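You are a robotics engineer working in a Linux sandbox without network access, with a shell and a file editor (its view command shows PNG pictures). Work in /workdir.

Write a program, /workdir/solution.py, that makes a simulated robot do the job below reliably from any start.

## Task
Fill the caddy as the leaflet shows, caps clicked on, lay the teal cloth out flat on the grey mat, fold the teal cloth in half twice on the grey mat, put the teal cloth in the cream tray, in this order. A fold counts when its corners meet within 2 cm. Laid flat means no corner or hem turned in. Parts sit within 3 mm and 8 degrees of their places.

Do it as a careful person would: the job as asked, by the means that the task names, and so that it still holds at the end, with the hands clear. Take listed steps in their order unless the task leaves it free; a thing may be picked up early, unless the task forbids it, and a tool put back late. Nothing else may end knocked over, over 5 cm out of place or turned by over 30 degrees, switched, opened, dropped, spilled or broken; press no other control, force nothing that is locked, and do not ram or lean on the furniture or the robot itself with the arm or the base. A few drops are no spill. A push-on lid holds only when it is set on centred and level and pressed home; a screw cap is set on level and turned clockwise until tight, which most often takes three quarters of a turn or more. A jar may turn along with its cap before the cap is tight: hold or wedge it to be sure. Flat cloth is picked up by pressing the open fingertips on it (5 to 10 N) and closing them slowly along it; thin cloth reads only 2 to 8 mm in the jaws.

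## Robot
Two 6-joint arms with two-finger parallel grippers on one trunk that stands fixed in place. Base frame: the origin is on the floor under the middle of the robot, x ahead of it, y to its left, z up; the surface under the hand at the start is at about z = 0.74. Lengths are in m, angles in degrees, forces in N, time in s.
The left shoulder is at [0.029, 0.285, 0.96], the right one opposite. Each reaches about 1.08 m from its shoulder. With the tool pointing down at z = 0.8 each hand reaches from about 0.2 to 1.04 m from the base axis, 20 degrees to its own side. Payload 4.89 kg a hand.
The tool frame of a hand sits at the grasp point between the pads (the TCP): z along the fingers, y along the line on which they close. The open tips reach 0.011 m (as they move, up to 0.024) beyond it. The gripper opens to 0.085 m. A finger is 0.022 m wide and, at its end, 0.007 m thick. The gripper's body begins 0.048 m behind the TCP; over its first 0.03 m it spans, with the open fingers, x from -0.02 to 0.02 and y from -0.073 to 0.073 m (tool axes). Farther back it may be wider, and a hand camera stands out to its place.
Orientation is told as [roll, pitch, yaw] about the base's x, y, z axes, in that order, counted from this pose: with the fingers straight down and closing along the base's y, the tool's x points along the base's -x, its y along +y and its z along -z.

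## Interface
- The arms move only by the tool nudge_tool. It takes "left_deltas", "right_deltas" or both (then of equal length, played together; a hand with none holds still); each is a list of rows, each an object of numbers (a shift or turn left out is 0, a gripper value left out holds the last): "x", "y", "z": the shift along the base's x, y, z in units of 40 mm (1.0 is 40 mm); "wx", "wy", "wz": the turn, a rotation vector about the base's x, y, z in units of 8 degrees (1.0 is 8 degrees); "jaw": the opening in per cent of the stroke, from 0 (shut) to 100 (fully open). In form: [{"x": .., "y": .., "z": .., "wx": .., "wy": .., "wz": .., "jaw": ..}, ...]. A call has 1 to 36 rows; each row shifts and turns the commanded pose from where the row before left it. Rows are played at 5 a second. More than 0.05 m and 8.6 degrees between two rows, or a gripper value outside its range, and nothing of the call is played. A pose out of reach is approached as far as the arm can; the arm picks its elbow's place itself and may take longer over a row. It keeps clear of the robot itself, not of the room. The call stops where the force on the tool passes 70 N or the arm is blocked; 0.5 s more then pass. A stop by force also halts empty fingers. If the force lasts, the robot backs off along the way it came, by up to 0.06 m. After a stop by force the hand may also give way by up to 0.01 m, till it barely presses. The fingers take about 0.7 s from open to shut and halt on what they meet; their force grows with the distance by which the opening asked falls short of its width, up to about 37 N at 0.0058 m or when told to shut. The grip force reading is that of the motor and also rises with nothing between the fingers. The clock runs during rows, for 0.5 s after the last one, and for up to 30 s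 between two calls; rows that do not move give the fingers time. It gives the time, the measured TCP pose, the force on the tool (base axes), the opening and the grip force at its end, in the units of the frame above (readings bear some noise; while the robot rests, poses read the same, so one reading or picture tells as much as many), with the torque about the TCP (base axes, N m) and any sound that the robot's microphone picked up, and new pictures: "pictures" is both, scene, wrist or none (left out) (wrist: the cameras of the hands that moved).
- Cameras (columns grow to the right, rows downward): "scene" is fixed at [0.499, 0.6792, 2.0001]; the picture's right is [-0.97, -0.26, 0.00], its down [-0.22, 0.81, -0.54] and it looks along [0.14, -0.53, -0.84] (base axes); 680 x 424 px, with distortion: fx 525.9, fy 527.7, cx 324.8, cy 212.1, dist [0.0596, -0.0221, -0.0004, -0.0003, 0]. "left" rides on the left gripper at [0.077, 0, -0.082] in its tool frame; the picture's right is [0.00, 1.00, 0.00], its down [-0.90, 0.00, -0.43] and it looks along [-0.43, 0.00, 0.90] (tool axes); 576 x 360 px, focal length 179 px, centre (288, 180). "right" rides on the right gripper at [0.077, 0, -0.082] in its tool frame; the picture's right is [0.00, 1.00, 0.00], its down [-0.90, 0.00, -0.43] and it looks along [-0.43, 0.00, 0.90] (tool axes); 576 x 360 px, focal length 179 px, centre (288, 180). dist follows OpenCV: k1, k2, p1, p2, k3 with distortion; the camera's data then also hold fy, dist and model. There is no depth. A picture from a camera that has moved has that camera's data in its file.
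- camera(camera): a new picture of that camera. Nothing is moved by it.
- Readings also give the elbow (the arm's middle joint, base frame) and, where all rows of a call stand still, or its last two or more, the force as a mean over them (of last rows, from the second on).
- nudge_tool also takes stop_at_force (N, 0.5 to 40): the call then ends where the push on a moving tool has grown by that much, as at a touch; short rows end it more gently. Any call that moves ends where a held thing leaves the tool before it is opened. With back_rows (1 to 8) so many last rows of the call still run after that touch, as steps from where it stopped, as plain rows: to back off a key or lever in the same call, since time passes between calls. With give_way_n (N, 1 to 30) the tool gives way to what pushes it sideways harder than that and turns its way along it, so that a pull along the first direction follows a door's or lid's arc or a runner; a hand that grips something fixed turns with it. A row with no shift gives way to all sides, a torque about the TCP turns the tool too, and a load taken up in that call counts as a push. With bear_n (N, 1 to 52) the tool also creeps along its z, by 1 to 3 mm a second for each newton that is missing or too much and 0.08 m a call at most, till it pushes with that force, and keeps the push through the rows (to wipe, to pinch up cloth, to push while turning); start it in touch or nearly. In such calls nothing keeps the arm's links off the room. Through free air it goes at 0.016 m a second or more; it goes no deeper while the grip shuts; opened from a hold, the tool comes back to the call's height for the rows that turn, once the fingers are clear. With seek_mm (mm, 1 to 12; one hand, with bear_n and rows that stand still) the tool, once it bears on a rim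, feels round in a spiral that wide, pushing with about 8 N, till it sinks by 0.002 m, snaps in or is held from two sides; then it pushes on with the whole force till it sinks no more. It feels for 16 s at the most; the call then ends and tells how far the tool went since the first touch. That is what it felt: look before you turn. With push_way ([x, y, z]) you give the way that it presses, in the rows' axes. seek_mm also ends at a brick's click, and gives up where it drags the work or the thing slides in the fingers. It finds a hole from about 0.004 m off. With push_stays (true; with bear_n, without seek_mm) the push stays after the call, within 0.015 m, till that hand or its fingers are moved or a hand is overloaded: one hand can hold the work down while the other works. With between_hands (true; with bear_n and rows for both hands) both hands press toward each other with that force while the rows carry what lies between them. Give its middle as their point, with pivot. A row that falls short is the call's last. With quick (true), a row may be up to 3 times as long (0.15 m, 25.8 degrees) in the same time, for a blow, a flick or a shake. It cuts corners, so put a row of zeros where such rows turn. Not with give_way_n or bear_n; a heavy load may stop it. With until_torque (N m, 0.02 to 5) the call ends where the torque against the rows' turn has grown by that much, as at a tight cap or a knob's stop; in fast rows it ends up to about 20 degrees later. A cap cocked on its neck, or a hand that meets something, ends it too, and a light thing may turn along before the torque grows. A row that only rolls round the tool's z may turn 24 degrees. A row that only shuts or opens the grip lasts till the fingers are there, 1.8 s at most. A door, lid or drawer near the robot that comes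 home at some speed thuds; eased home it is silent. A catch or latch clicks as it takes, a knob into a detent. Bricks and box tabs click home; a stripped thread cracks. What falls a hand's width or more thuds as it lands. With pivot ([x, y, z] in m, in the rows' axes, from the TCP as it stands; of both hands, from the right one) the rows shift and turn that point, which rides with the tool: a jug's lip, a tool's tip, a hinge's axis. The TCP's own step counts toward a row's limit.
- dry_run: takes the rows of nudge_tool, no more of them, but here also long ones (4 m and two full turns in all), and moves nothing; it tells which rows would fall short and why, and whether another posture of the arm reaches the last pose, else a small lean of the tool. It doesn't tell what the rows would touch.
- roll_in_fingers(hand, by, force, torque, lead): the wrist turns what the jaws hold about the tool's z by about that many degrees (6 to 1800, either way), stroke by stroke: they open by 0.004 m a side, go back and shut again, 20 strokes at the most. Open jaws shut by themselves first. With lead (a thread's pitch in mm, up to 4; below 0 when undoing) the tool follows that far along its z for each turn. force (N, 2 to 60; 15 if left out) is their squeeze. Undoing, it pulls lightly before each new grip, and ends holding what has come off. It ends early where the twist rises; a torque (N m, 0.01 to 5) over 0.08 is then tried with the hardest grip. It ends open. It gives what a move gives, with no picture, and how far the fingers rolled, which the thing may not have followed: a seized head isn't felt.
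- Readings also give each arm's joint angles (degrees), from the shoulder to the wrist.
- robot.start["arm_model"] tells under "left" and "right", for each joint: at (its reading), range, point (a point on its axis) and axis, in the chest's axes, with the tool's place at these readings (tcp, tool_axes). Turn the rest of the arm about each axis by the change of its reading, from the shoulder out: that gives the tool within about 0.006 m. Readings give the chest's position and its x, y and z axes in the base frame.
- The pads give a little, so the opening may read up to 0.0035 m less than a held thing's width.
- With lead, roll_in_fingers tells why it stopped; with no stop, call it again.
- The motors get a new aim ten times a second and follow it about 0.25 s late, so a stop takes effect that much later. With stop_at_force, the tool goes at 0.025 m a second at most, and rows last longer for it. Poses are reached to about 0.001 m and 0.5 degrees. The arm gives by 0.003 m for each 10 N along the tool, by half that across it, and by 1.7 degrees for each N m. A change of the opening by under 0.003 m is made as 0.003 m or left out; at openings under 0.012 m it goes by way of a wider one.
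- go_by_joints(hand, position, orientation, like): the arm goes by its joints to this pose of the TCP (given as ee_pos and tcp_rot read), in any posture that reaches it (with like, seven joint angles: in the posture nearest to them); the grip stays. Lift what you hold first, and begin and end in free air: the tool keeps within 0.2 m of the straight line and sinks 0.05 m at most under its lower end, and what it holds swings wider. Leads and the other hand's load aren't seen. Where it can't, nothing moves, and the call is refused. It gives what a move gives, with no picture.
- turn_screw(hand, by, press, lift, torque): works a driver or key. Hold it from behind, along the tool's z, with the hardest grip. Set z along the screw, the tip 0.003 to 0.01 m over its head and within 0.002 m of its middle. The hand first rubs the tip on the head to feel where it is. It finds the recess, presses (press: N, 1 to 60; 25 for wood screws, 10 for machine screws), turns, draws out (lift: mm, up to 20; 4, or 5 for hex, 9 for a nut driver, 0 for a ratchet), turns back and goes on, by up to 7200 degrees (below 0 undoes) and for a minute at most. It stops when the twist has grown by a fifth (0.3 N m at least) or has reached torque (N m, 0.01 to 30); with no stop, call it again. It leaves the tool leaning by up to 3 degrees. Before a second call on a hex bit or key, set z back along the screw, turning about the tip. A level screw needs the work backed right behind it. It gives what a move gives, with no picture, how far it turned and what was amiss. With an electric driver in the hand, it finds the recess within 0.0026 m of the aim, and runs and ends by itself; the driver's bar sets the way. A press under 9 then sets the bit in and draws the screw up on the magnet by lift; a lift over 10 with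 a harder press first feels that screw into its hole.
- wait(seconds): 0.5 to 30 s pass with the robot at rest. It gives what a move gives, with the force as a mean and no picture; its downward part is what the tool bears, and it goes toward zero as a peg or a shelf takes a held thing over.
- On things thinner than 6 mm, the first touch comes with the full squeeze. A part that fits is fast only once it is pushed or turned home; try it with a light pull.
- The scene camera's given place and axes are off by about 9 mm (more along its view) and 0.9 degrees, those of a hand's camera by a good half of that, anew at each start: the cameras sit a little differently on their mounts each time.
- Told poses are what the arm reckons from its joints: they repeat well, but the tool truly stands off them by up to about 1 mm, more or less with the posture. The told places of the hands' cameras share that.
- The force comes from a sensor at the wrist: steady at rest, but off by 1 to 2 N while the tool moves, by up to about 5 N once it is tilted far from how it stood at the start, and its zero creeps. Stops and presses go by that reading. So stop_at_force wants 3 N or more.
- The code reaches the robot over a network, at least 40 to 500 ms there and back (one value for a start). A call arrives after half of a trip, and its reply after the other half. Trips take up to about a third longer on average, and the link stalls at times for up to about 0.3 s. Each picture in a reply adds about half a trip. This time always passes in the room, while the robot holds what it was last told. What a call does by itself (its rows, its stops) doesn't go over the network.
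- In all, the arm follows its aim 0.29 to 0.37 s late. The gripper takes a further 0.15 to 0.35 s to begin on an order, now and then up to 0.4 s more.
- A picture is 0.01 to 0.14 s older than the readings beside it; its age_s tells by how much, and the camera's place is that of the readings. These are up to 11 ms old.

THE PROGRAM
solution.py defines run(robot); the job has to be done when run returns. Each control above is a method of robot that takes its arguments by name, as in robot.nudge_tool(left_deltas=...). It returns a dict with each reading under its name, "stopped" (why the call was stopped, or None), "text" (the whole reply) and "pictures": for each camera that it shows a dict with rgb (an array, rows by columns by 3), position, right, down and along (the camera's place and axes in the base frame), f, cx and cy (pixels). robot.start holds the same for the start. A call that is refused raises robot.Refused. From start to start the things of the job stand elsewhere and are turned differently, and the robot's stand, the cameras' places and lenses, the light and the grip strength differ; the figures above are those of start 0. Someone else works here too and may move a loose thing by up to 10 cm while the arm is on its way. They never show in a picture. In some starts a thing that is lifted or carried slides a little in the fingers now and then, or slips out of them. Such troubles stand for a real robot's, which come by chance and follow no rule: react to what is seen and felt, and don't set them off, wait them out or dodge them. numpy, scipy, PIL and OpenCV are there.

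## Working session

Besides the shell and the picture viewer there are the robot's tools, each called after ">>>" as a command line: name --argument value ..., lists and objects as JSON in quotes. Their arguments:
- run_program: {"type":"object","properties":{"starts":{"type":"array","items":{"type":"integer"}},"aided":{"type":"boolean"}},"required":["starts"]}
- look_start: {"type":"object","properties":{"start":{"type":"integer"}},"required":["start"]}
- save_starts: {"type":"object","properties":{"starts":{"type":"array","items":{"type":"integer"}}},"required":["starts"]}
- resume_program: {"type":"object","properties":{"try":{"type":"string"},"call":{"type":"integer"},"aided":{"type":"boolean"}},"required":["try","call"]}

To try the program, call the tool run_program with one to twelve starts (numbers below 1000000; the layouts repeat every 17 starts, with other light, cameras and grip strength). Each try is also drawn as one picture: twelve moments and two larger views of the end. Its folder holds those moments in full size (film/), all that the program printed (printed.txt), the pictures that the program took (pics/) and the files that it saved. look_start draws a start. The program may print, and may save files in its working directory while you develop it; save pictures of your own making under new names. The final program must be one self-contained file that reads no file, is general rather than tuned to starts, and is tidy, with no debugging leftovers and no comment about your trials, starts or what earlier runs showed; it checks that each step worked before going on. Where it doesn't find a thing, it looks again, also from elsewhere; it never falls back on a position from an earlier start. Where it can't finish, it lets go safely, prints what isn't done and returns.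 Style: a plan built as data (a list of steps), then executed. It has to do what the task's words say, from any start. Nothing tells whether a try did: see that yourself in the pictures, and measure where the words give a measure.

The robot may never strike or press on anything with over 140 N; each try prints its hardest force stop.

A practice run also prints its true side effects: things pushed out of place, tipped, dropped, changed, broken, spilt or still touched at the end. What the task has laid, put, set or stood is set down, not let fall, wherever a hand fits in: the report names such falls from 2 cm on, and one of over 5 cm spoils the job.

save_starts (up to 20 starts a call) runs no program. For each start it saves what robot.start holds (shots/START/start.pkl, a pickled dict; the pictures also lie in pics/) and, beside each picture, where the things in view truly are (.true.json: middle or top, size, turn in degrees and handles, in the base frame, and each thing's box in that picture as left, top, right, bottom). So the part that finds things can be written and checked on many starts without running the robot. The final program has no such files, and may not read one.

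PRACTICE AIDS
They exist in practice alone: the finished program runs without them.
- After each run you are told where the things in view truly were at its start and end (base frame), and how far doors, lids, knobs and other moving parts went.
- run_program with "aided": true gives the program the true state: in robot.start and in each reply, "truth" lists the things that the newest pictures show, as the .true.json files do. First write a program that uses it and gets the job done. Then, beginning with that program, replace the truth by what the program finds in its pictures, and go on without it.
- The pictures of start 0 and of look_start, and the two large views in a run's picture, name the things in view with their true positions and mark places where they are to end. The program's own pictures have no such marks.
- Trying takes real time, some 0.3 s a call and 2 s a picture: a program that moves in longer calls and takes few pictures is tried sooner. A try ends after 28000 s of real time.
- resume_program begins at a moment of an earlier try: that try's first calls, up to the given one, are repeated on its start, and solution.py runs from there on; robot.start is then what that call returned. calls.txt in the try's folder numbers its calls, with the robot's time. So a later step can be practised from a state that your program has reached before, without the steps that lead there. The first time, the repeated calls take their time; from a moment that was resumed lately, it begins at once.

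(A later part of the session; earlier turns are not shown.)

```bash
cd /workdir && cat dev/e_room.py dev/f_caddy.py dev/g_cloth.py
```

```text
# ---------------------------------------------------------------- the workplace

TRAVEL_Z = 0.93


class Workplace:
    """The robot and what it knows of the table."""

    def __init__(self, robot):
        self.rig = Rig(robot)
        self.mat = self.table = self.caddy = self.tray = None
        self.standing = {}
        self.placed = {}

    def spot(self, ahead, left):
        """A point of the table, counted from the middle of the mat."""
        return self.mat.centre + frame(self.mat.yaw) @ [ahead, left]

    def grid(self, cell):
        corners = np.array([self.spot(x, y) for x in (self.table.low[0], self.table.high[0])
                            for y in (self.table.low[1], self.table.high[1])])
        return Grid(corners.min(0), corners.max(0), cell)

    def hover(self, hand, xy, z, yaw=0.0, gap=STROKE, lean=(0.0, 0.0)):
        return Pose(at(xy, z), self.rig.leaning(hand, at(xy, z), down(yaw, lean)), gap)

    def travel(self, hand, pose, height=TRAVEL_Z):
        """The way to a pose over everything that stands on the table."""
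        here, goal = self.rig.position(hand), pose.position
        if dist(here[:2], goal[:2]) < 0.01:
            return [pose]
        way = []
        if here[2] < height - 0.01:
            way.append(Pose(at(here, height), self.rig.leaning(hand, at(here, height), self.rig.axes(hand))))
        if goal[2] < height - 0.01:
            way.append(Pose(at(goal, height), self.rig.leaning(hand, at(goal, height), pose.axes), pose.gap))
        return way + [pose]

    def fly(self, height=TRAVEL_Z, still=0, **poses):
        for _ in range(3):
            paths = {hand: self.travel(hand, pose, height) for hand, pose in poses.items()}
            if self.rig.move(still=still, **paths) or not self.rig.felt_leave():
                return

    def look_from(self, hand, pose, height=TRAVEL_Z):
        self.fly(height, 1, **{hand: pose})
        return self.rig.look(hand)

    def parked(self, hand, gap=STROKE):
        return self.hover(hand, self.spot(-0.17, 0.38 * SIDE[hand]), 1.0, gap=gap)


def get_bearings(place):
    """Finds the mat and the table, and learns on the mat's edges how the hand cameras sit."""
    rig = place.rig
    views = [rig.view(name, picture) for name, picture in rig.robot.start["pictures"].items()]
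    for ahead in (0.45, 0.6, 0.7):
        place.mat = find_mat(views)
        if place.mat:
            break
        rig.move(still=1, **{hand: place.hover(hand, (ahead, 0.25 * SIDE[hand]), 1.1) for hand in HANDS})
        views = [rig.look(name) for name in rig.cameras]
    if not place.mat:
        raise Failed("the grey mat is not to be seen")

    views, mats = {hand: [] for hand in HANDS}, {}
    for shift in (0.0, 0.03, -0.04):
        for ahead, out, z, yaw, lean in ((-0.04, 0.17, 1.0, 0, 0), (-0.04, 0.17, 0.94, 75, 0), (0.0, 0.17, 0.89, 0, -20),
                                         (-0.04, 0.17, 0.94, -75, 0), (-0.1, 0.3, 0.98, 0, -10)):
            rig.move(still=2, **{hand: place.hover(hand, place.spot(ahead + shift, out * SIDE[hand]), z, yaw * SIDE[hand],
                                                   lean=(lean, 0)) for hand in HANDS})
            for hand in HANDS:
                views[hand].append(rig.look(hand))
        mats = {hand: calibrate(rig.cameras[hand], views[hand], place.mat) for hand in HANDS}
        if all(mats.values()):
            place.mat = Square(*np.array([np.mean(values, 0) for values in zip(*mats.values())], object))
            place.table = find_table(views["left"] + views["right"], place.mat)
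            note(place.mat, place.table[1:], [rig.cameras[h].mount for h in HANDS])  #DEV
            return
    raise Failed("the hand cameras can't be lined up on the mat")


# ---------------------------------------------------------------- filling the caddy

WORKER = "right"
CAMERA_BEHIND = 0.077
JAW_ROOM = 0.016
CAP_OVERLAP = 0.013
TRIES = 5


def survey(place, wanted, wide=False):
    """Looks over the caddy's end of the table and notes where the caddy and the loose parts stand."""
    rounds = [((-0.02, -0.24, 0.97), (-0.02, -0.48, 0.97)), ((-0.12, -0.36, 0.93), (0.04, -0.38, 0.99)),
              ((-0.06, -0.06, 0.99), (-0.06, -0.58, 0.99))]
    grid, views = place.grid(0.002), []
    grid = Grid(grid.low, (grid.xy[-1, -1, 0], place.spot(0, 0.3)[1]), grid.cell)
    for number, spots in enumerate(rounds):
        views += [place.look_from(WORKER, place.hover(WORKER, place.spot(x, y), z)) for x, y, z in spots]
        if wide and number == 0:
            continue
        if place.caddy is None:
            place.caddy = find_caddy(views, grid)
        if place.caddy is None:
            continue
        allowed = place.table.covers(grid.xy) & ~place.caddy.covers(grid.xy)
        for thing in PARTS:
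            if thing not in place.placed:
                xy, quality = find_part(views, grid, thing, allowed)
                note('survey', thing.name, xy, round(quality, 2))  #DEV
                if quality > 0.45:
                    place.standing[thing] = xy
        if wanted is None or wanted in place.standing:
            return
    raise Failed(f"the {wanted.name if place.caddy and wanted else 'caddy'} is not to be seen")


def pitched(yaw, pitch):
    return down(yaw, pitch * heading(yaw))


def look_down_on(place, xy, yaw, z, gap=STROKE):
    """A picture with the camera right over the point, or as near to that as the arm reaches."""
    for offset in (CAMERA_BEHIND, 0.05, 0.02):
        pose = Pose(at(xy + offset * heading(yaw), z), down(yaw), gap)
        if place.rig.reaches(WORKER, pose.position, pose.axes):
            return place.look_from(WORKER, pose, z)
    return place.look_from(WORKER, place.hover(WORKER, xy, z, yaw, gap), z)


def measure_caddy(place):
    for _ in range(3):
        if place.caddy is None:
            survey(place, None)
        view = look_down_on(place, place.caddy.centre - [0.02, 0.0], 0.0, 0.89)
        place.caddy = fit_caddy(view, place.caddy)
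        if place.caddy:
            return view
    raise Failed("the caddy's sockets can't be made out")


def widest_above(thing, height):
    radii = [max(r1, r2) / 1000 for _, top, r1, _, r2 in thing.bands if top / 1000 > height]
    return max(radii, default=None)


def grasp_yaw(place, thing, xy, pitch):
    """The turn of the hand that keeps the fingers and their links farthest from the part's neighbours."""
    half = thing.radius + JAW_ROOM / 2
    boxes = [(thing.grip - 0.004, (0.012, half + 0.014)), (thing.grip + 0.034, (0.02, half + 0.032))]
    others = [(other, spot, 0.0) for other, spot in place.standing.items() if other != thing]
    others += [(other, place.caddy.socket(other.socket), z - TABLE_Z) for other, z in place.placed.items()]

    def room(yaw):
        least = 0.015
        for height, size in boxes:
            behind = np.array([(height - thing.grip) * np.tan(np.radians(pitch)), 0.0])
            circles = [(spot, widest_above(other, height - raised)) for other, spot, raised in others]
            if height < RIM_Z - TABLE_Z:
                circles += [(place.caddy.socket(colour), rim + 0.002) for colour, (_, _, rim) in SOCKETS.items()]
            for spot, radius in circles:
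                if radius:
                    outside = np.abs((spot - xy) @ frame(yaw) + behind) - size
                    least = min(least, np.linalg.norm(np.maximum(outside, 0)) + min(outside.max(), 0) - radius)
        return least - 2e-5 * abs(yaw)

    return max(np.arange(-90, 91, 7.5), key=room)


def pick_up(place, thing, pitch):
    """Takes the part from the table. Gives the TCP's height over the part's foot, or None if it isn't in the hand."""
    rig = place.rig
    if thing not in place.standing:
        survey(place, thing)
    xy = place.standing[thing]
    yaw, gap = grasp_yaw(place, thing, xy, pitch), 2 * thing.radius + JAW_ROOM
    foot, quality = fit_part(look_down_on(place, xy, yaw, 0.885, gap), thing, at(xy, TABLE_Z), 14)
    note('pick', thing.name, yaw, foot, round(quality, 2))  #DEV
    if quality < 0.62:
        del place.standing[thing]
        return None
    place.standing[thing] = foot[:2]

    axes = pitched(yaw, pitch)
    tips = foot + (thing.grip + 0.011 * np.sin(np.radians(pitch))) * UP
    grasp = tips - tip_reach(2 * thing.radius) * axes[:, 2]
    if thing.height > 0.03:
        grasp[:2] -= 0.006 * np.tan(np.radians(pitch)) * heading(yaw) * -1
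    rig.go(WORKER, Pose(at(grasp, 0.885), axes), Pose(grasp + (thing.height - thing.grip + 0.012) * UP), still=1)
    seen, quality = fit_part(rig.look(WORKER), thing, foot, 6)
    note('hover', (seen - foot) * 1000, round(quality, 2))  #DEV
    if quality < 0.5 or dist(seen, foot) > 0.005 or not rig.go(WORKER, Pose(grasp), step=0.01, stop_at_force=6):
        rig.go(WORKER, Pose(at(rig.position(WORKER), 0.885)))
        return None
    rig.go(WORKER, Pose(grasp), still=1)
    rig.set_gap(**{WORKER: 2 * thing.radius - 0.008})
    height = rig.position(WORKER)[2] - TABLE_Z
    offset = axes.T @ (foot - grasp)
    del place.standing[thing]
    if holds(place, thing):
        rig.go(WORKER, Pose(grasp + 0.02 * UP), step=0.01)
        rig.go(WORKER, Pose(at(grasp, 0.865 + height)))
    if holds(place, thing):
        return offset
    rig.set_gap(**{WORKER: gap})
    rig.go(WORKER, Pose(at(grasp, TRAVEL_Z)))
    return None


def holds(place, thing):
    return -0.0055 < place.rig.gap(WORKER) - 2 * thing.radius < 0.003


def pitch_for(place, thing):
    """How far the fingers must point forward for the arm to reach the part's place in the caddy."""
    xy = place.caddy.socket(thing.socket)
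    for pitch in (0, 5, 10, 15, 20):
        if place.rig.reaches(WORKER, at(xy + [0.004, 0], 0.89 + thing.grip), pitched(place.caddy.yaw, pitch)):
            break
    return pitch


def let_go(place, thing):
    rig = place.rig
    rig.set_gap(**{WORKER: 2 * thing.radius + 0.009})
    here = rig.position(WORKER)
    rig.go(WORKER, Pose(here + (thing.height - thing.grip + 0.01) * UP), step=0.015)
    rig.go(WORKER, Pose(at(here, 0.89)))


def set_in_socket(place, thing):
    rig = place.rig
    for _ in range(TRIES):
        pitch = pitch_for(place, thing)
        offset = pick_up(place, thing, pitch)
        if offset is None:
            continue
        axes = pitched(place.caddy.yaw, pitch)

        def over(z):
            return at(place.caddy.socket(thing.socket), z) - axes @ offset

        rig.go(WORKER, Pose(over(0.865), axes), still=1)
        view = rig.look(WORKER)
        caddy = fit_caddy(view, place.caddy)
        note('caddy', caddy, 'inhand', fit_part(view, thing, rig.position(WORKER) + rig.axes(WORKER) @ offset, 6), rig.position(WORKER) + rig.axes(WORKER) @ offset)  #DEV
        rig.go(WORKER, Pose(over(RIM_Z + 0.012)), still=1)
        rig.go(WORKER, Pose(over(RIM_Z + 0.008), axes), still=1)
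        rig.go(WORKER, Pose(over(SOCKET_FLOOR_Z - 0.004)), step=0.003, stop_at_force=4)
        note('seat', (rig.position(WORKER) - over(SOCKET_FLOOR_Z)) * 1000)  #DEV
        let_go(place, thing)
        place.placed[thing] = SOCKET_FLOOR_Z
        view = measure_caddy(place)
        foot, quality = fit_part(view, thing, at(place.caddy.socket(thing.socket), SOCKET_FLOOR_Z), 4)
        note('placed', thing.name, (foot[:2] - place.caddy.socket(thing.socket)) * 1000, round(quality, 2), place.caddy)  #DEV
        return
    raise Failed(f"the {thing.name} can't be put in")


def put_cap_on(place, colour):
    rig, thing, host = place.rig, CAPS[colour], BOTTLES[colour]
    seat = SOCKET_FLOOR_Z + host.height - CAP_OVERLAP
    for _ in range(TRIES):
        pitch = pitch_for(place, host)
        xy = place.caddy.socket(colour)
        neck, quality = fit_part(look_down_on(place, xy, 0.0, 0.885), host, at(xy, SOCKET_FLOOR_Z), 4)
        note('neck', (neck[:2] - xy) * 1000, quality)  #DEV
        offset = pick_up(place, thing, pitch)
        if offset is None:
            continue
        axes = pitched(place.caddy.yaw, pitch)

        def over(z):
            return at(neck, z) - axes @ offset

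        rig.go(WORKER, Pose(over(0.865), axes), still=1)
        view = rig.look(WORKER)
        note('inhand', fit_part(view, thing, rig.position(WORKER) + rig.axes(WORKER) @ offset, 6), rig.position(WORKER) + rig.axes(WORKER) @ offset)  #DEV
        rig.go(WORKER, Pose(over(seat + CAP_OVERLAP + 0.01)), still=1)
        rig.go(WORKER, Pose(over(seat + CAP_OVERLAP + 0.006), axes), still=1)
        rig.go(WORKER, Pose(over(seat - 0.004)), step=0.002, stop_at_force=4)
        note('touch', (rig.position(WORKER) - over(seat)) * 1000)  #DEV
        for force in (10, 18, 28):
            rig.play({WORKER: [{}] * 5}, bear_n=force, push_way=[0, 0, -1])
            note('press', force, (rig.position(WORKER) - over(seat)) * 1000)  #DEV
        rig.go(WORKER, Pose(rig.position(WORKER) + 0.008 * UP), step=0.003)
        let_go(place, thing)
        place.placed[thing] = seat
        view = measure_caddy(place)
        return
    raise Failed(f"the {thing.name} can't be put on")


# ---------------------------------------------------------------- seeing the cloth

CLOTH_SIDE = 0.295
CLOTH_Z = MAT_Z + 0.001
Tip = namedtuple("Tip", "xy inward angle hems")


class Outline:
    """The cloth's silhouette on the table, as a closed line of evenly spaced points."""
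    STEP = 0.002

    def __init__(self, grid, mask):
        self.grid, self.mask = grid, mask
        self.area = mask.sum() * grid.cell ** 2
        self.centre = grid.xy[mask].mean(0)
        line = max(cv2.findContours(mask.astype(np.uint8), cv2.RETR_EXTERNAL, cv2.CHAIN_APPROX_NONE)[0], key=len)
        line = ndimage.gaussian_filter1d(grid.low + line[:, 0, ::-1] * grid.cell, 1.0, axis=0, mode="wrap")
        if cv2.contourArea(line.astype(np.float32), oriented=True) < 0:
            line = line[::-1]
        way = np.r_[0, np.cumsum(np.linalg.norm(np.diff(line, axis=0), axis=1))]
        self.points = np.column_stack([np.interp(np.arange(0, way[-1], self.STEP), way, line[:, k]) for k in (0, 1)])

    def along(self, index, length):
        return self.points[(index + int(round(length / self.STEP))) % len(self.points)]

    def tip(self, index, length=0.03):
        xy = self.points[index]
        hems = [unit(self.along(index, s * length) - self.along(index, s * 0.004)) for s in (1, -1)]
        angle = (bearing(hems[1]) - bearing(hems[0])) % 360
        return Tip(xy, heading(bearing(hems[0]) + angle / 2), angle, hems)

    def end(self, way, slack=0.02):
        """The sharpest point among those that lie farthest this way."""
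        reach = self.points @ way
        near = np.flatnonzero(reach > reach.max() - slack)
        return self.tip(min(near, key=lambda k: self.tip(k, 0.016).angle - 1500 * reach[k]))

    def corners(self):
        """The points at which the outline turns by about a right angle."""
        angles = np.array([self.tip(k, 0.024).angle for k in range(len(self.points))])
        sharpest = angles == ndimage.minimum_filter1d(angles, 25, mode="wrap")
        return [self.tip(k, 0.05) for k in np.flatnonzero(sharpest & (angles < 125))]

    def depth(self, xy):
        """How far these points lie inside the outline; below zero, outside."""
        xy = np.atleast_2d(xy)
        away = np.linalg.norm(xy[:, None] - self.points, axis=-1).min(1)
        return np.where(self.grid.read(self.mask, xy) > 0.5, away, -away)

    def edge(self, start, way):
        """Where a ray from inside leaves the cloth."""
        ray = start + np.arange(0, 0.3, 0.0002)[:, None] * way
        return ray[np.argmax(self.grid.read(self.mask, ray) < 0.5)]

    def yaw(self, about=0.0):
        return about + wrap(cv2.minAreaRect((self.points * 1000).astype(np.float32))[2] - about, 90)


class Quad:
    """Four straight hems fitted to an outline. Its own axes u (ahead) and v (left) run from -1 to 1."""
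    SIGNS = ((1, 1), (-1, 1), (-1, -1), (1, -1))

    def __init__(self, outline, about=0.0):
        axes = frame(outline.yaw(about))
        ends = [np.argmax(outline.points @ (axes @ signs)) for signs in self.SIGNS]
        lines = []
        for first, last in zip(ends, np.roll(ends, -1)):
            hem = np.roll(outline.points, -first, 0)[:max((last - first) % len(outline.points), 8)]
            hem = hem[len(hem) // 8:len(hem) - len(hem) // 8]
            line = cv2.fitLine((hem * 1000).astype(np.float32), cv2.DIST_HUBER, 1.5, 0.01, 0.01).ravel().astype(float)
            lines.append((across(line[:2]), across(line[:2]) @ line[2:] / 1000))
        self.corners = np.array([np.linalg.lstsq([a[0], b[0]], [a[1], b[1]], rcond=None)[0]
                                 for a, b in zip(lines[-1:] + lines, lines)])
        self.centre = self.corners.mean(0)
        self.length = (dist(self.point(1, 1), self.point(-1, 1)) + dist(self.point(1, -1), self.point(-1, -1))) / 2
        self.width = (dist(self.point(1, 1), self.point(1, -1)) + dist(self.point(-1, 1), self.point(-1, -1))) / 2
        self.sides = np.linalg.norm(self.corners - np.roll(self.corners, -1, 0), axis=1)
        self.yaw = bearing(self.point(1, 0) - self.point(-1, 0))
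        self.skew = abs(wrap(bearing(self.point(0, 1) - self.point(0, -1)) - self.yaw - 90))
        border = np.vstack([np.linspace(a, b, 40) for a, b in zip(self.corners, np.roll(self.corners, -1, 0))])
        self.ragged = np.abs(outline.depth(border)).max()

    def point(self, u, v):
        return sum((1 + u * su) * (1 + v * sv) / 4 * corner for (su, sv), corner in zip(self.SIGNS, self.corners))


def see_cloth(views, grid):
    """The outline of the largest teal patch, or None."""
    mask = (overhead(views, grid, "teal", CLOTH_Z) > 0.5).astype(np.uint8)
    mask = cv2.morphologyEx(cv2.morphologyEx(mask, cv2.MORPH_OPEN, disc(1.5)), cv2.MORPH_CLOSE, disc(0.003 / grid.cell))
    labels, _ = ndimage.label(mask)
    mask = ndimage.binary_fill_holes(labels == 1 + np.argmax(np.bincount(labels.ravel(), minlength=2)[1:]))
    outline = Outline(grid, mask) if mask.sum() * grid.cell ** 2 > 0.001 else None
    if outline: outline.views = views  #DEV
    return outline


def around(xy, reach=0.3):
    return Grid(xy - reach, xy + reach, 0.001)


def show(name, outline, marks=(), middle=None, reach=0.23):  #DEV
    middle = outline.centre if middle is None else middle  #DEV
    grid = Grid(middle - reach, middle + reach, reach / 200)  #DEV
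    total, count = 0, 0  #DEV
    for view in outline.views:  #DEV
        pixels = grid.pixels(view, CLOTH_Z); w = view.sees(pixels)[..., None] + 1e-3 * view.sample(pixels, np.ones_like(view.clear))[..., None]  #DEV
        total, count = total + view.sample(pixels) * w, count + w  #DEV
    image = np.clip(total / (count + 1e-9), 0, 255).astype(np.uint8)[:400, :400][::-1, ::-1, ::-1].copy()  #DEV
    dot = lambda xy: tuple(399 - int(v) for v in np.round(grid.index(xy))[::-1])  #DEV
    for p in outline.points[::3]: cv2.circle(image, dot(p), 0, (0, 255, 255))  #DEV
    for p in marks: cv2.circle(image, dot(p), 3, (0, 0, 255), -1)  #DEV
    t = getattr(globals().get('SPY'), 'truth', {}).get('teal cloth')  #DEV
    for k, p in enumerate(t['own_corners'] if t else []):  #DEV
        cv2.circle(image, dot(p[:2]), 4, (255, 0, 255), 1); cv2.putText(image, str(k), dot(np.array(p[:2]) + [0, .008]), 0, .4, (255, 0, 255))  #DEV
    if t:  #DEV
        c = np.array(t['own_corners']); d = [int(1000 * dist(c[i], c[j])) for i, j in ((0, 1), (1, 2), (2, 3), (3, 0), (0, 2), (1, 3))]  #DEV
        cv2.putText(image, f"{t['lies_open']} {d}", (2, 394), 0, .5, (255, 255, 0), 1)  #DEV
        note('TRUE', name, round(outline.area, 4), t['lies_open'], d, np.round((c[:, 2] - MAT_Z) * 1000).astype(int), t['top_z'])  #DEV
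    keep(name, image)  #DEV
```

```bash
cd /workdir && cat dev/h_handle.py dev/i_spread.py
```

```text
# ---------------------------------------------------------------- handling the cloth

PINCH_FORCE = 8
EMPTY_GAP = 0.0001
LOW_TRAVEL_Z = 0.86
DOWNWARD = [0, 0, -1]


class Lost(Exception):
    """The cloth isn't in the fingers, or doesn't lie as it should."""


def closing_along(way, about=0.0):
    """The yaw nearest to the given one at which the fingers close along this direction."""
    return about + wrap(bearing(way) - 90 - about, 180)


def tips_over(place, hand, xy, height, axes, gap=0.0):
    """The pose with the lowest edge of the finger tips so high over this point of the mat."""
    def tcp(tool):
        return at(xy, MAT_Z + height) - tip_reach(gap) * tool[:, 2] + 0.011 * abs(tool[2, 0]) * UP

    leant = axes
    for _ in range(2):
        leant = place.rig.leaning(hand, [tcp(leant), tcp(leant) + 0.03 * UP], axes, level=height < 0.05)
    return Pose(tcp(leant), leant)


def tips_of(rig, hand):
    """Where the finger tips are; their height counts from the mat."""
    return rig.position(hand) + tip_reach(rig.gap(hand)) * rig.axes(hand)[:, 2] - MAT_Z * UP


def rise(place, hands, height, step=0.02, still=0):
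    rig = place.rig
    rig.shift(step, still, **{hand: Pose(rig.position(hand) + height * UP) for hand in hands})


def press_on(place, grips, gap, force, clear=0.006, **options):
    """Sets the open finger tips of one or both hands on the cloth. A grip is a point and the tool's axes."""
    rig = place.rig
    low = {hand: tips_over(place, hand, xy, clear, axes, gap) for hand, (xy, axes) in grips.items()}
    place.fly(LOW_TRAVEL_Z, **{hand: Pose(pose.position + 0.03 * UP, pose.axes, gap) for hand, pose in low.items()})
    if any(dist(rig.position(hand), pose.position) > 0.04 for hand, pose in low.items()):
        raise Lost("the hand doesn't get to the cloth")
    rig.shift(0.015, 1, **low)
    rig.play({hand: [{}] * 5 for hand in grips}, bear_n=force, push_way=DOWNWARD, **options)


def narrowing(gap):
    """Openings by which to close slowly. The last step is long, since the jaws pass over short ones near the end."""
    return [*np.linspace(gap, 0.013, 2 + int(max(gap - 0.02, 0) / 0.006))[1:], 0.0]


def lift_grip(place, hands):
    """Lifts shut fingers off the mat. Gives the hands that hold cloth."""
    rig = place.rig
    rig.shift(0.008, 2, **{hand: Pose(rig.position(hand) + 0.016 * UP, gap=0.0) for hand in hands})
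    note('gaps', {h: (rig.gap(h), rig.reply[h + '_grasp_force']) for h in hands})  #DEV
    return [hand for hand in hands if rig.gap(hand) > EMPTY_GAP]


def pinch(place, grips, gap, clear=0.006, force=PINCH_FORCE):
    """Gathers the cloth under the finger tips and lifts it a little. Gives the hands that hold it."""
    rig = place.rig
    press_on(place, grips, gap, force, clear)
    for _ in range(4):
        rows = [{"jaw": float(100 * g / STROKE)} for g in narrowing(max(0.013, *map(rig.gap, grips)))] + [{}] * 2
        if rig.play({hand: rows for hand in grips}, bear_n=force, push_way=DOWNWARD):
            break
    return lift_grip(place, grips)


def scoop(place, edges, axes, travel, force=PINCH_FORCE):
    """Takes all layers at edges of the cloth, each a point and the way out: the outer finger slides in along the mat
    and pushes them up against the inner one, which stays where it is. Gives the hands that hold cloth."""
    rig, gap = place.rig, travel + 0.004

    def pose(hand, opening):
        (xy, out), tool = edges[hand], axes[hand]
        closing = tool[:, 1] * np.sign(tool[:2, 1] @ out)
        pad = at(xy + (opening - travel) * out, MAT_Z + 0.007 * abs(tool[2, 1]) + 0.011 * abs(tool[2, 0]))
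        return Pose(pad - closing * opening / 2 - tip_reach(opening) * tool[:, 2], tool, opening)

    def raised(hand, opening, height):
        return pose(hand, opening)._replace(position=pose(hand, opening).position + height * UP)

    place.fly(LOW_TRAVEL_Z, **{hand: raised(hand, gap, 0.035) for hand in edges})
    rig.shift(0.015, 2, **{hand: raised(hand, gap, 0.006) for hand in edges})
    if any(dist(rig.position(hand), raised(hand, gap, 0.006).position) > 0.006 for hand in edges):
        raise Lost("the hand doesn't get to the cloth")
    rig.play({hand: [{}] * 5 for hand in edges}, bear_n=force, push_way=DOWNWARD)
    heights = {hand: rig.position(hand)[2] - pose(hand, gap).position[2] for hand in edges}
    note('press', heights)  #DEV
    openings = np.repeat(narrowing(gap), 1)
    rig.move(still=3, options=dict(bear_n=force, push_way=DOWNWARD),
             **{hand: [raised(hand, opening, heights[hand]) for opening in openings] for hand in edges})
    return lift_grip(place, edges)


def carry(place, *stations, step=ROW_SHIFT, still=0):
    """Takes hands that hold the cloth through stations, each a pose per hand, and makes sure that they still do."""
    rig = place.rig
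    for poses in stations:
        rig.shift(step, still, **poses)
        if any(rig.gap(hand) < EMPTY_GAP for hand in poses):
            raise Lost("the cloth slipped from the fingers")
        if any(dist(rig.position(hand), pose.position) > 0.02 for hand, pose in poses.items()):
            raise Lost("the hand is held up")


def release(place, *hands, gap=0.035):
    rig = place.rig
    rig.set_gap(**{hand: gap for hand in hands})
    rig.shift(0.02, **{hand: Pose(rig.position(hand) - 0.05 * rig.axes(hand)[:, 2]) for hand in hands})


def abreast(place, middle, angle, width, height, axes):
    """Both hands side by side, facing this way, with their finger tips so far apart."""
    return {hand: tips_over(place, hand, middle + SIDE[hand] * width / 2 * heading(angle + 90), height, axes[hand])
            for hand in HANDS}


def aside(place, hand):
    return place.hover(hand, place.spot(-0.12, 0.33 * SIDE[hand]), 0.95)


def look_at_cloth(place, hand, xy, z=0.93):
    outline = see_cloth([place.look_from(hand, place.hover(hand, xy + [0.04, 0.0], z), z)], around(xy))
    if outline is None:
        raise Lost("the cloth isn't where it was laid")
    return outline


def overview(place):
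    """The cloth's outline, seen by both hands from over the mat, or else from over the rest of the table."""
    rig, views = place.rig, []
    for ahead, out, z in ((-0.06, 0.11, 1.0), (0.04, 0.3, 1.05), (-0.12, 0.42, 1.05)):
        place.fly(still=2, **{hand: place.hover(hand, place.spot(ahead, out * SIDE[hand]), z) for hand in HANDS})
        views += [rig.look(hand) for hand in HANDS]
        outline = see_cloth(views, place.grid(0.003))
        if outline:
            return see_cloth(views, around(outline.centre))
    raise Failed("the teal cloth is not to be seen on the table")


def on_mat(place, points, margin=0.0):
    return bool(np.all(np.abs((points - place.mat.centre) @ frame(place.mat.yaw)) < MAT_SIDE / 2 + margin))


# ---------------------------------------------------------------- spreading the cloth

LANE = -0.09
FLAT_AHEAD = -0.02
ALONG_HEM, OFF_HEM = 0.042, 0.022
DIAGONAL = CLOTH_SIDE * 2 ** 0.5


def take_tip(place, hand, tip, along, yaw=0.0, clear=0.008):
    """Pinches the cloth a little way in from a point of its outline: at a corner, on the hem that runs most this way."""
    hem, other_hem = sorted(tip.hems, key=lambda h: -h @ along)
    for more, force in ((0.0, 8), (0.008, 10), (0.014, 12)):
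        if 70 < tip.angle < 125:
            xy, way = tip.xy + (ALONG_HEM + more / 2) * hem + OFF_HEM * other_hem, hem
        else:
            xy, way = tip.xy + (0.045 + more / 2) * tip.inward, tip.inward
        if pinch(place, {hand: (xy, down(closing_along(way, yaw - 20 * SIDE[hand])))}, 0.048 + more, clear, force):
            return
    raise Lost("the cloth can't be pinched up")


def take_middle(place, hand, outline, near):
    """Pinches the top layer well inside the outline."""
    inner = outline.grid.xy[::5, ::5][outline.mask[::5, ::5]]
    xy = inner[np.argmax(np.minimum(outline.depth(inner), 0.035) - 0.1 * np.linalg.norm(inner - near, axis=1))]
    if not any(pinch(place, {hand: (xy, down(yaw))}, 0.06, 0.014) for yaw in (0, -60 * SIDE[hand])):
        raise Lost("the cloth can't be pinched up")


def put_down(place, hand):
    rig = place.rig
    rig.shift(0.025, **{hand: tips_over(place, hand, tips_of(rig, hand), 0.012, down(rig.yaw(hand)))})
    release(place, hand)


def trail(place, hand):
    """Lets the cloth hang from the hand and drags it down along the mat: its lowest corner comes to lie last."""
    rig, side, other = place.rig, SIDE[hand], OTHER[hand]
    axes = down(rig.yaw(hand))

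    def over(left, height):
        return {hand: tips_over(place, hand, place.spot(LANE, 0.03 + left * side), height, axes)}

    place.fly(**{other: aside(place, other)})
    here = tips_of(rig, hand)
    carry(place, {hand: tips_over(place, hand, here, 0.2, axes)}, over(-0.14, 0.41), still=2)
    carry(place, over(-0.14, 0.37), over(0.17, 0.08), over(0.22, 0.07), step=0.03)
    return look_at_cloth(place, other, place.spot(LANE, -0.06 * side), 0.91)


def take_diagonal(place, hand):
    """From one hold anywhere, goes from corner to corner till the hands hold two opposite ones."""
    rig = place.rig
    for count in range(8):
        outline, other = trail(place, hand), OTHER[hand]
        tip = outline.end(-SIDE[hand] * heading(place.mat.yaw + 90))
        length = dist(at(tip.xy, 0), tips_of(rig, hand))
        note('trail', round(length, 3), round(tip.angle), held(place))  #DEV
        show('trail', outline, [tip.xy], place.spot(LANE, 0.03))  #DEV
        if length > DIAGONAL - 0.08:
            return take_tip(place, other, tip, -heading(place.mat.yaw))
        put_down(place, hand)
        place.fly(**{hand: aside(place, hand)})
        hand = other
        if count % 3 == 2:
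            take_middle(place, hand, outline, outline.centre)
        else:
            take_tip(place, hand, tip, (-1) ** count * heading(place.mat.yaw))
    raise Lost("the cloth doesn't hang out to its length")


def stretch(place, axes, height, most):
    """Lifts the cloth with both hands and draws them apart till it is taut. Gives the width at which it just is."""
    rig, middle = place.rig, place.spot(-0.03, 0.0)
    left, right = (tips_of(rig, hand)[:2] for hand in HANDS)
    width = max(0.17, min(dist(left, right), most) - 0.03)
    level = {hand: down(rig.yaw(hand)) for hand in HANDS}
    carry(place, abreast(place, (left + right) / 2, bearing(left - right) - 90, width, 0.14, level),
          abreast(place, middle, place.mat.yaw, width, height, axes), step=0.03, still=2)

    def pull():
        return (rig.force("right") - rig.force("left"))[:2] @ heading(place.mat.yaw + 90) / 2

    slack = pull()
    while width < most:
        width += 0.012
        carry(place, abreast(place, middle, place.mat.yaw, width, height, axes), still=3)
        if pull() - slack > 0.9:
            break
    note('stretch', round(width, 3), round(pull() - slack, 1), round(slack, 1), held(place))  #DEV
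    return width - 0.008 - 0.004 * (pull() - slack)


def drag_down(place, axes, width, way):
    """Lays what hangs from both hands by drawing it toward the robot as they sink; way lists (ahead, height)."""
    carry(place, *(abreast(place, place.spot(ahead, 0.0), place.mat.yaw, width, height, axes) for ahead, height in way),
          step=0.025)


def take_neighbours(place):
    """From two opposite corners, lays a triangle and moves the right hand to its point."""
    rig = place.rig
    axes = {hand: down(rig.yaw(hand)) for hand in HANDS}
    width = stretch(place, axes, 0.25, DIAGONAL - 0.045)
    drag_down(place, axes, width, ((0.09, 0.24), (0.09, 0.21), (-0.1, 0.05), (-0.15, 0.014)))
    release(place, "right")
    outline = look_at_cloth(place, "right", place.spot(-0.03, -0.03))
    tip = outline.end(heading(place.mat.yaw))
    show('triangle', outline, [tip.xy], place.spot(-.02, 0))  #DEV
    take_tip(place, "right", tip, -heading(place.mat.yaw + 90), yaw=65)


def whole_hem(place, outline):
    """Grips near two corners that a whole hem joins, for both hands to reach; None if there are none."""
    corners, found = [tip for tip in outline.corners() if 65 < tip.angle < 115], []
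    for left in corners:
        for right in corners:
            way, length = unit(left.xy - right.xy), dist(left.xy, right.xy)
            askew = abs(wrap(bearing(way) - place.mat.yaw - 90))
            if not (CLOTH_SIDE - 0.045 < length < CLOTH_SIDE + 0.015 and askew < 100):
                continue
            grips, bent = {}, np.abs(outline.depth(np.linspace(left.xy, right.xy, 30))).max()
            for hand, tip in zip(HANDS, (left, right)):
                hem, other_hem = sorted(tip.hems, key=lambda h: SIDE[hand] * h @ way)
                grips[hand] = (tip.xy + ALONG_HEM * hem + OFF_HEM * other_hem, down(closing_along(hem, bearing(way) - 90)))
                pose = tips_over(place, hand, grips[hand][0], 0.0, grips[hand][1])
                if pose.axes[2, 2] > -0.85 or abs(pose.axes[2, 1]) > 0.05 or not place.table.covers(tip.xy, -0.005):
                    bent = np.inf
            if bent < 0.025:
                flaws = abs(left.angle - 90) + abs(right.angle - 90) + 1000 * (bent + abs(length - CLOTH_SIDE))
                found.append((flaws + askew / 6, grips))
    return min(found, key=lambda f: f[0])[1] if found else None


def pinch_both(place, grips, gap):
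    for more in (0.0, 0.008, 0.016):
        holding = pinch(place, grips, gap + more, force=PINCH_FORCE + 250 * more)
        grips = {hand: grip for hand, grip in grips.items() if hand not in holding}
        if not grips:
            return
    raise Lost("the cloth can't be pinched up")


def far_hem_grips(place, outline):
    """Places inside the hem that lies farthest ahead, to draw the cloth by, and the length of that hem."""
    left, right = (outline.end(heading(place.mat.yaw + 45 * SIDE[hand]), 0.008).xy for hand in HANDS)
    way, length = unit(left - right), dist(left, right)
    middle = outline.edge((left + right) / 2 + 0.05 * across(way), -across(way)) + 0.04 * across(way)
    middle = max((middle, (left + right) / 2 + 0.04 * across(way)), key=lambda xy: xy @ across(way))
    half = max(length / 2 - 0.05, 0.088)
    return {hand: (middle + SIDE[hand] * half * way, down(closing_along(way))) for hand in HANDS}, length


def draw_onto_mat(place, grips, hem_length):
    """With both hands pressing on the cloth, slides it square onto the mat and draws its far hem straight."""
    rig = place.rig
    slack = CLOTH_SIDE - hem_length
    width = dist(grips["left"][0], grips["right"][0]) + (slack if 0 < slack < 0.04 else 0.0)
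    goal = {hand: tips_over(place, hand, place.spot(FLAT_AHEAD + CLOTH_SIDE / 2 - 0.04, SIDE[hand] * width / 2), 0.0,
                            down(place.mat.yaw), rig.gap(hand)) for hand in HANDS}
    for _ in range(3):
        if rig.move(0.01, 1, dict(bear_n=9, push_way=DOWNWARD), **goal) or not rig.felt_leave():
            break
    rise(place, HANDS, 0.04)


def lay_over_edge(place):
    """Lays the cloth down with its held hem just beyond the table's edge, where that falls straight by its own weight,
    and slides it back onto the mat. False if too little of it lay on the table: the left hand then still holds it."""
    rig, edge = place.rig, place.table.low[0]
    askew = wrap(bearing(tips_of(rig, "left") - tips_of(rig, "right")) - place.mat.yaw - 90)
    axes = {hand: down(rig.yaw(hand) - askew) for hand in HANDS}
    width = stretch(place, axes, 0.31, CLOTH_SIDE - 0.03)
    drag_down(place, axes, width, ((edge + 0.29, 0.3), (edge + 0.29, 0.26), (edge + 0.07, 0.045), (edge - 0.03, 0.012)))
    rig.set_gap(right=0.04)
    rise(place, ["right"], 0.06)
    outline = look_at_cloth(place, "right", place.spot(edge + 0.09, -0.05), 0.95)
    grips, hem_length = far_hem_grips(place, outline)
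    depth = min((xy - place.spot(edge, 0.0)) @ heading(place.mat.yaw) for xy, _ in grips.values())
    note('edge', round(depth, 3), round(hem_length, 3))  #DEV
    show('edge', outline, [g[0] for g in grips.values()], place.spot(-.06, 0))  #DEV
    if depth < 0.1 or hem_length < 0.17 or outline.depth([xy for xy, _ in grips.values()]).min() < 0.005:
        carry(place, {"left": tips_over(place, "left", tips_of(rig, "left"), 0.06, axes["left"])})
        return False
    press_on(place, {"right": grips["right"]}, 0.07, 6, push_stays=True)
    rig.set_gap(left=0.04)
    rise(place, ["left"], 0.06)
    press_on(place, {"left": grips["left"]}, 0.07, 6)
    draw_onto_mat(place, grips, hem_length)
    return True


def tauten(place, outline, quad):
    """Presses on two opposite corners and draws them apart by as much as they lack; then the other two."""
    rig = place.rig
    for ahead in (1, -1):
        ends = {hand: quad.point(ahead * SIDE[hand], SIDE[hand]) for hand in HANDS}
        way, slack = unit(ends["left"] - ends["right"]), DIAGONAL - dist(*ends.values())
        grips = {hand: (xy - SIDE[hand] * 0.06 * way, down(closing_along(across(way)))) for hand, xy in ends.items()}
        press_on(place, grips, 0.05, 8)
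        out = at(way * np.clip(slack / 2 + 0.003, 0.003, 0.02), 0.0)
        rig.move(0.003, 2, dict(bear_n=8, push_way=DOWNWARD),
                 **{hand: Pose(rig.position(hand) + SIDE[hand] * out) for hand in HANDS})
        note('taut', round(slack, 3), [rig.force(h) for h in HANDS])  #DEV
        rise(place, HANDS, 0.04)


def lay_out(place, outline):
    """Picks the cloth up as it lies and lays it out anew."""
    grips = whole_hem(place, outline) if outline.area > 0.6 * CLOTH_SIDE ** 2 else None
    if grips:
        note('hem')  #DEV
        pinch_both(place, grips, 0.048)
    else:
        hand = "left" if (outline.centre - place.mat.centre) @ heading(place.mat.yaw + 90) > -0.03 else "right"
        place.fly(**{OTHER[hand]: aside(place, OTHER[hand])})
        if outline.area < 0.5 * CLOTH_SIDE ** 2:
            outline = look_at_cloth(place, hand, outline.centre)
        tip = outline.end(heading(place.mat.yaw + 30 * SIDE[hand]))
        show('heap', outline, [tip.xy])  #DEV
        take_tip(place, hand, tip, -heading(place.mat.yaw), clear=0.012)
        take_diagonal(place, hand)
        take_neighbours(place)
    for _ in range(3):
        if lay_over_edge(place):
            return
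        take_diagonal(place, "left")
        take_neighbours(place)
    raise Lost("the cloth doesn't hang open")


def let_cloth_go(place):
    """Sets down on the mat whatever the hands still hold of the cloth."""
    rig = place.rig
    holding = [hand for hand in HANDS if EMPTY_GAP < rig.gap(hand) < 0.012]
    for hand in HANDS:
        if hand not in holding:
            place.fly(**{hand: aside(place, hand)})
    if holding:
        for height in (0.2, 0.02):
            rig.shift(0.03, **{hand: tips_over(place, hand, place.spot(-0.03, 0.18 * SIDE[hand] * (len(holding) - 1) / 2),
                                               height, down(rig.yaw(hand))) for hand in holding})
        release(place, *holding)


def lay_flat(place):
    tautened = 0
    for _ in range(12):
        outline = overview(place)
        quad = Quad(outline, place.mat.yaw)
        note('quad', quad.sides, round(quad.ragged, 4), round(quad.skew, 1), round(quad.yaw), quad.centre - place.mat.centre)  #DEV
        show('laid', outline, quad.corners, place.spot(-.02, 0))  #DEV
        short = CLOTH_SIDE - quad.sides.min()
        if tautened and short < 0.012 and quad.ragged < 0.014 and on_mat(place, outline.points, 0.003):
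            return
        try:
            if short < 0.035 and quad.ragged < 0.025 and tautened < 2 and on_mat(place, outline.points, 0.02):
                tauten(place, outline, quad)
                tautened += 1
            else:
                tautened = 0
                lay_out(place, outline)
        except Lost as trouble:
            note('LOST', trouble)  #DEV
            let_cloth_go(place)
    raise Failed("the cloth doesn't come to lie flat")
```

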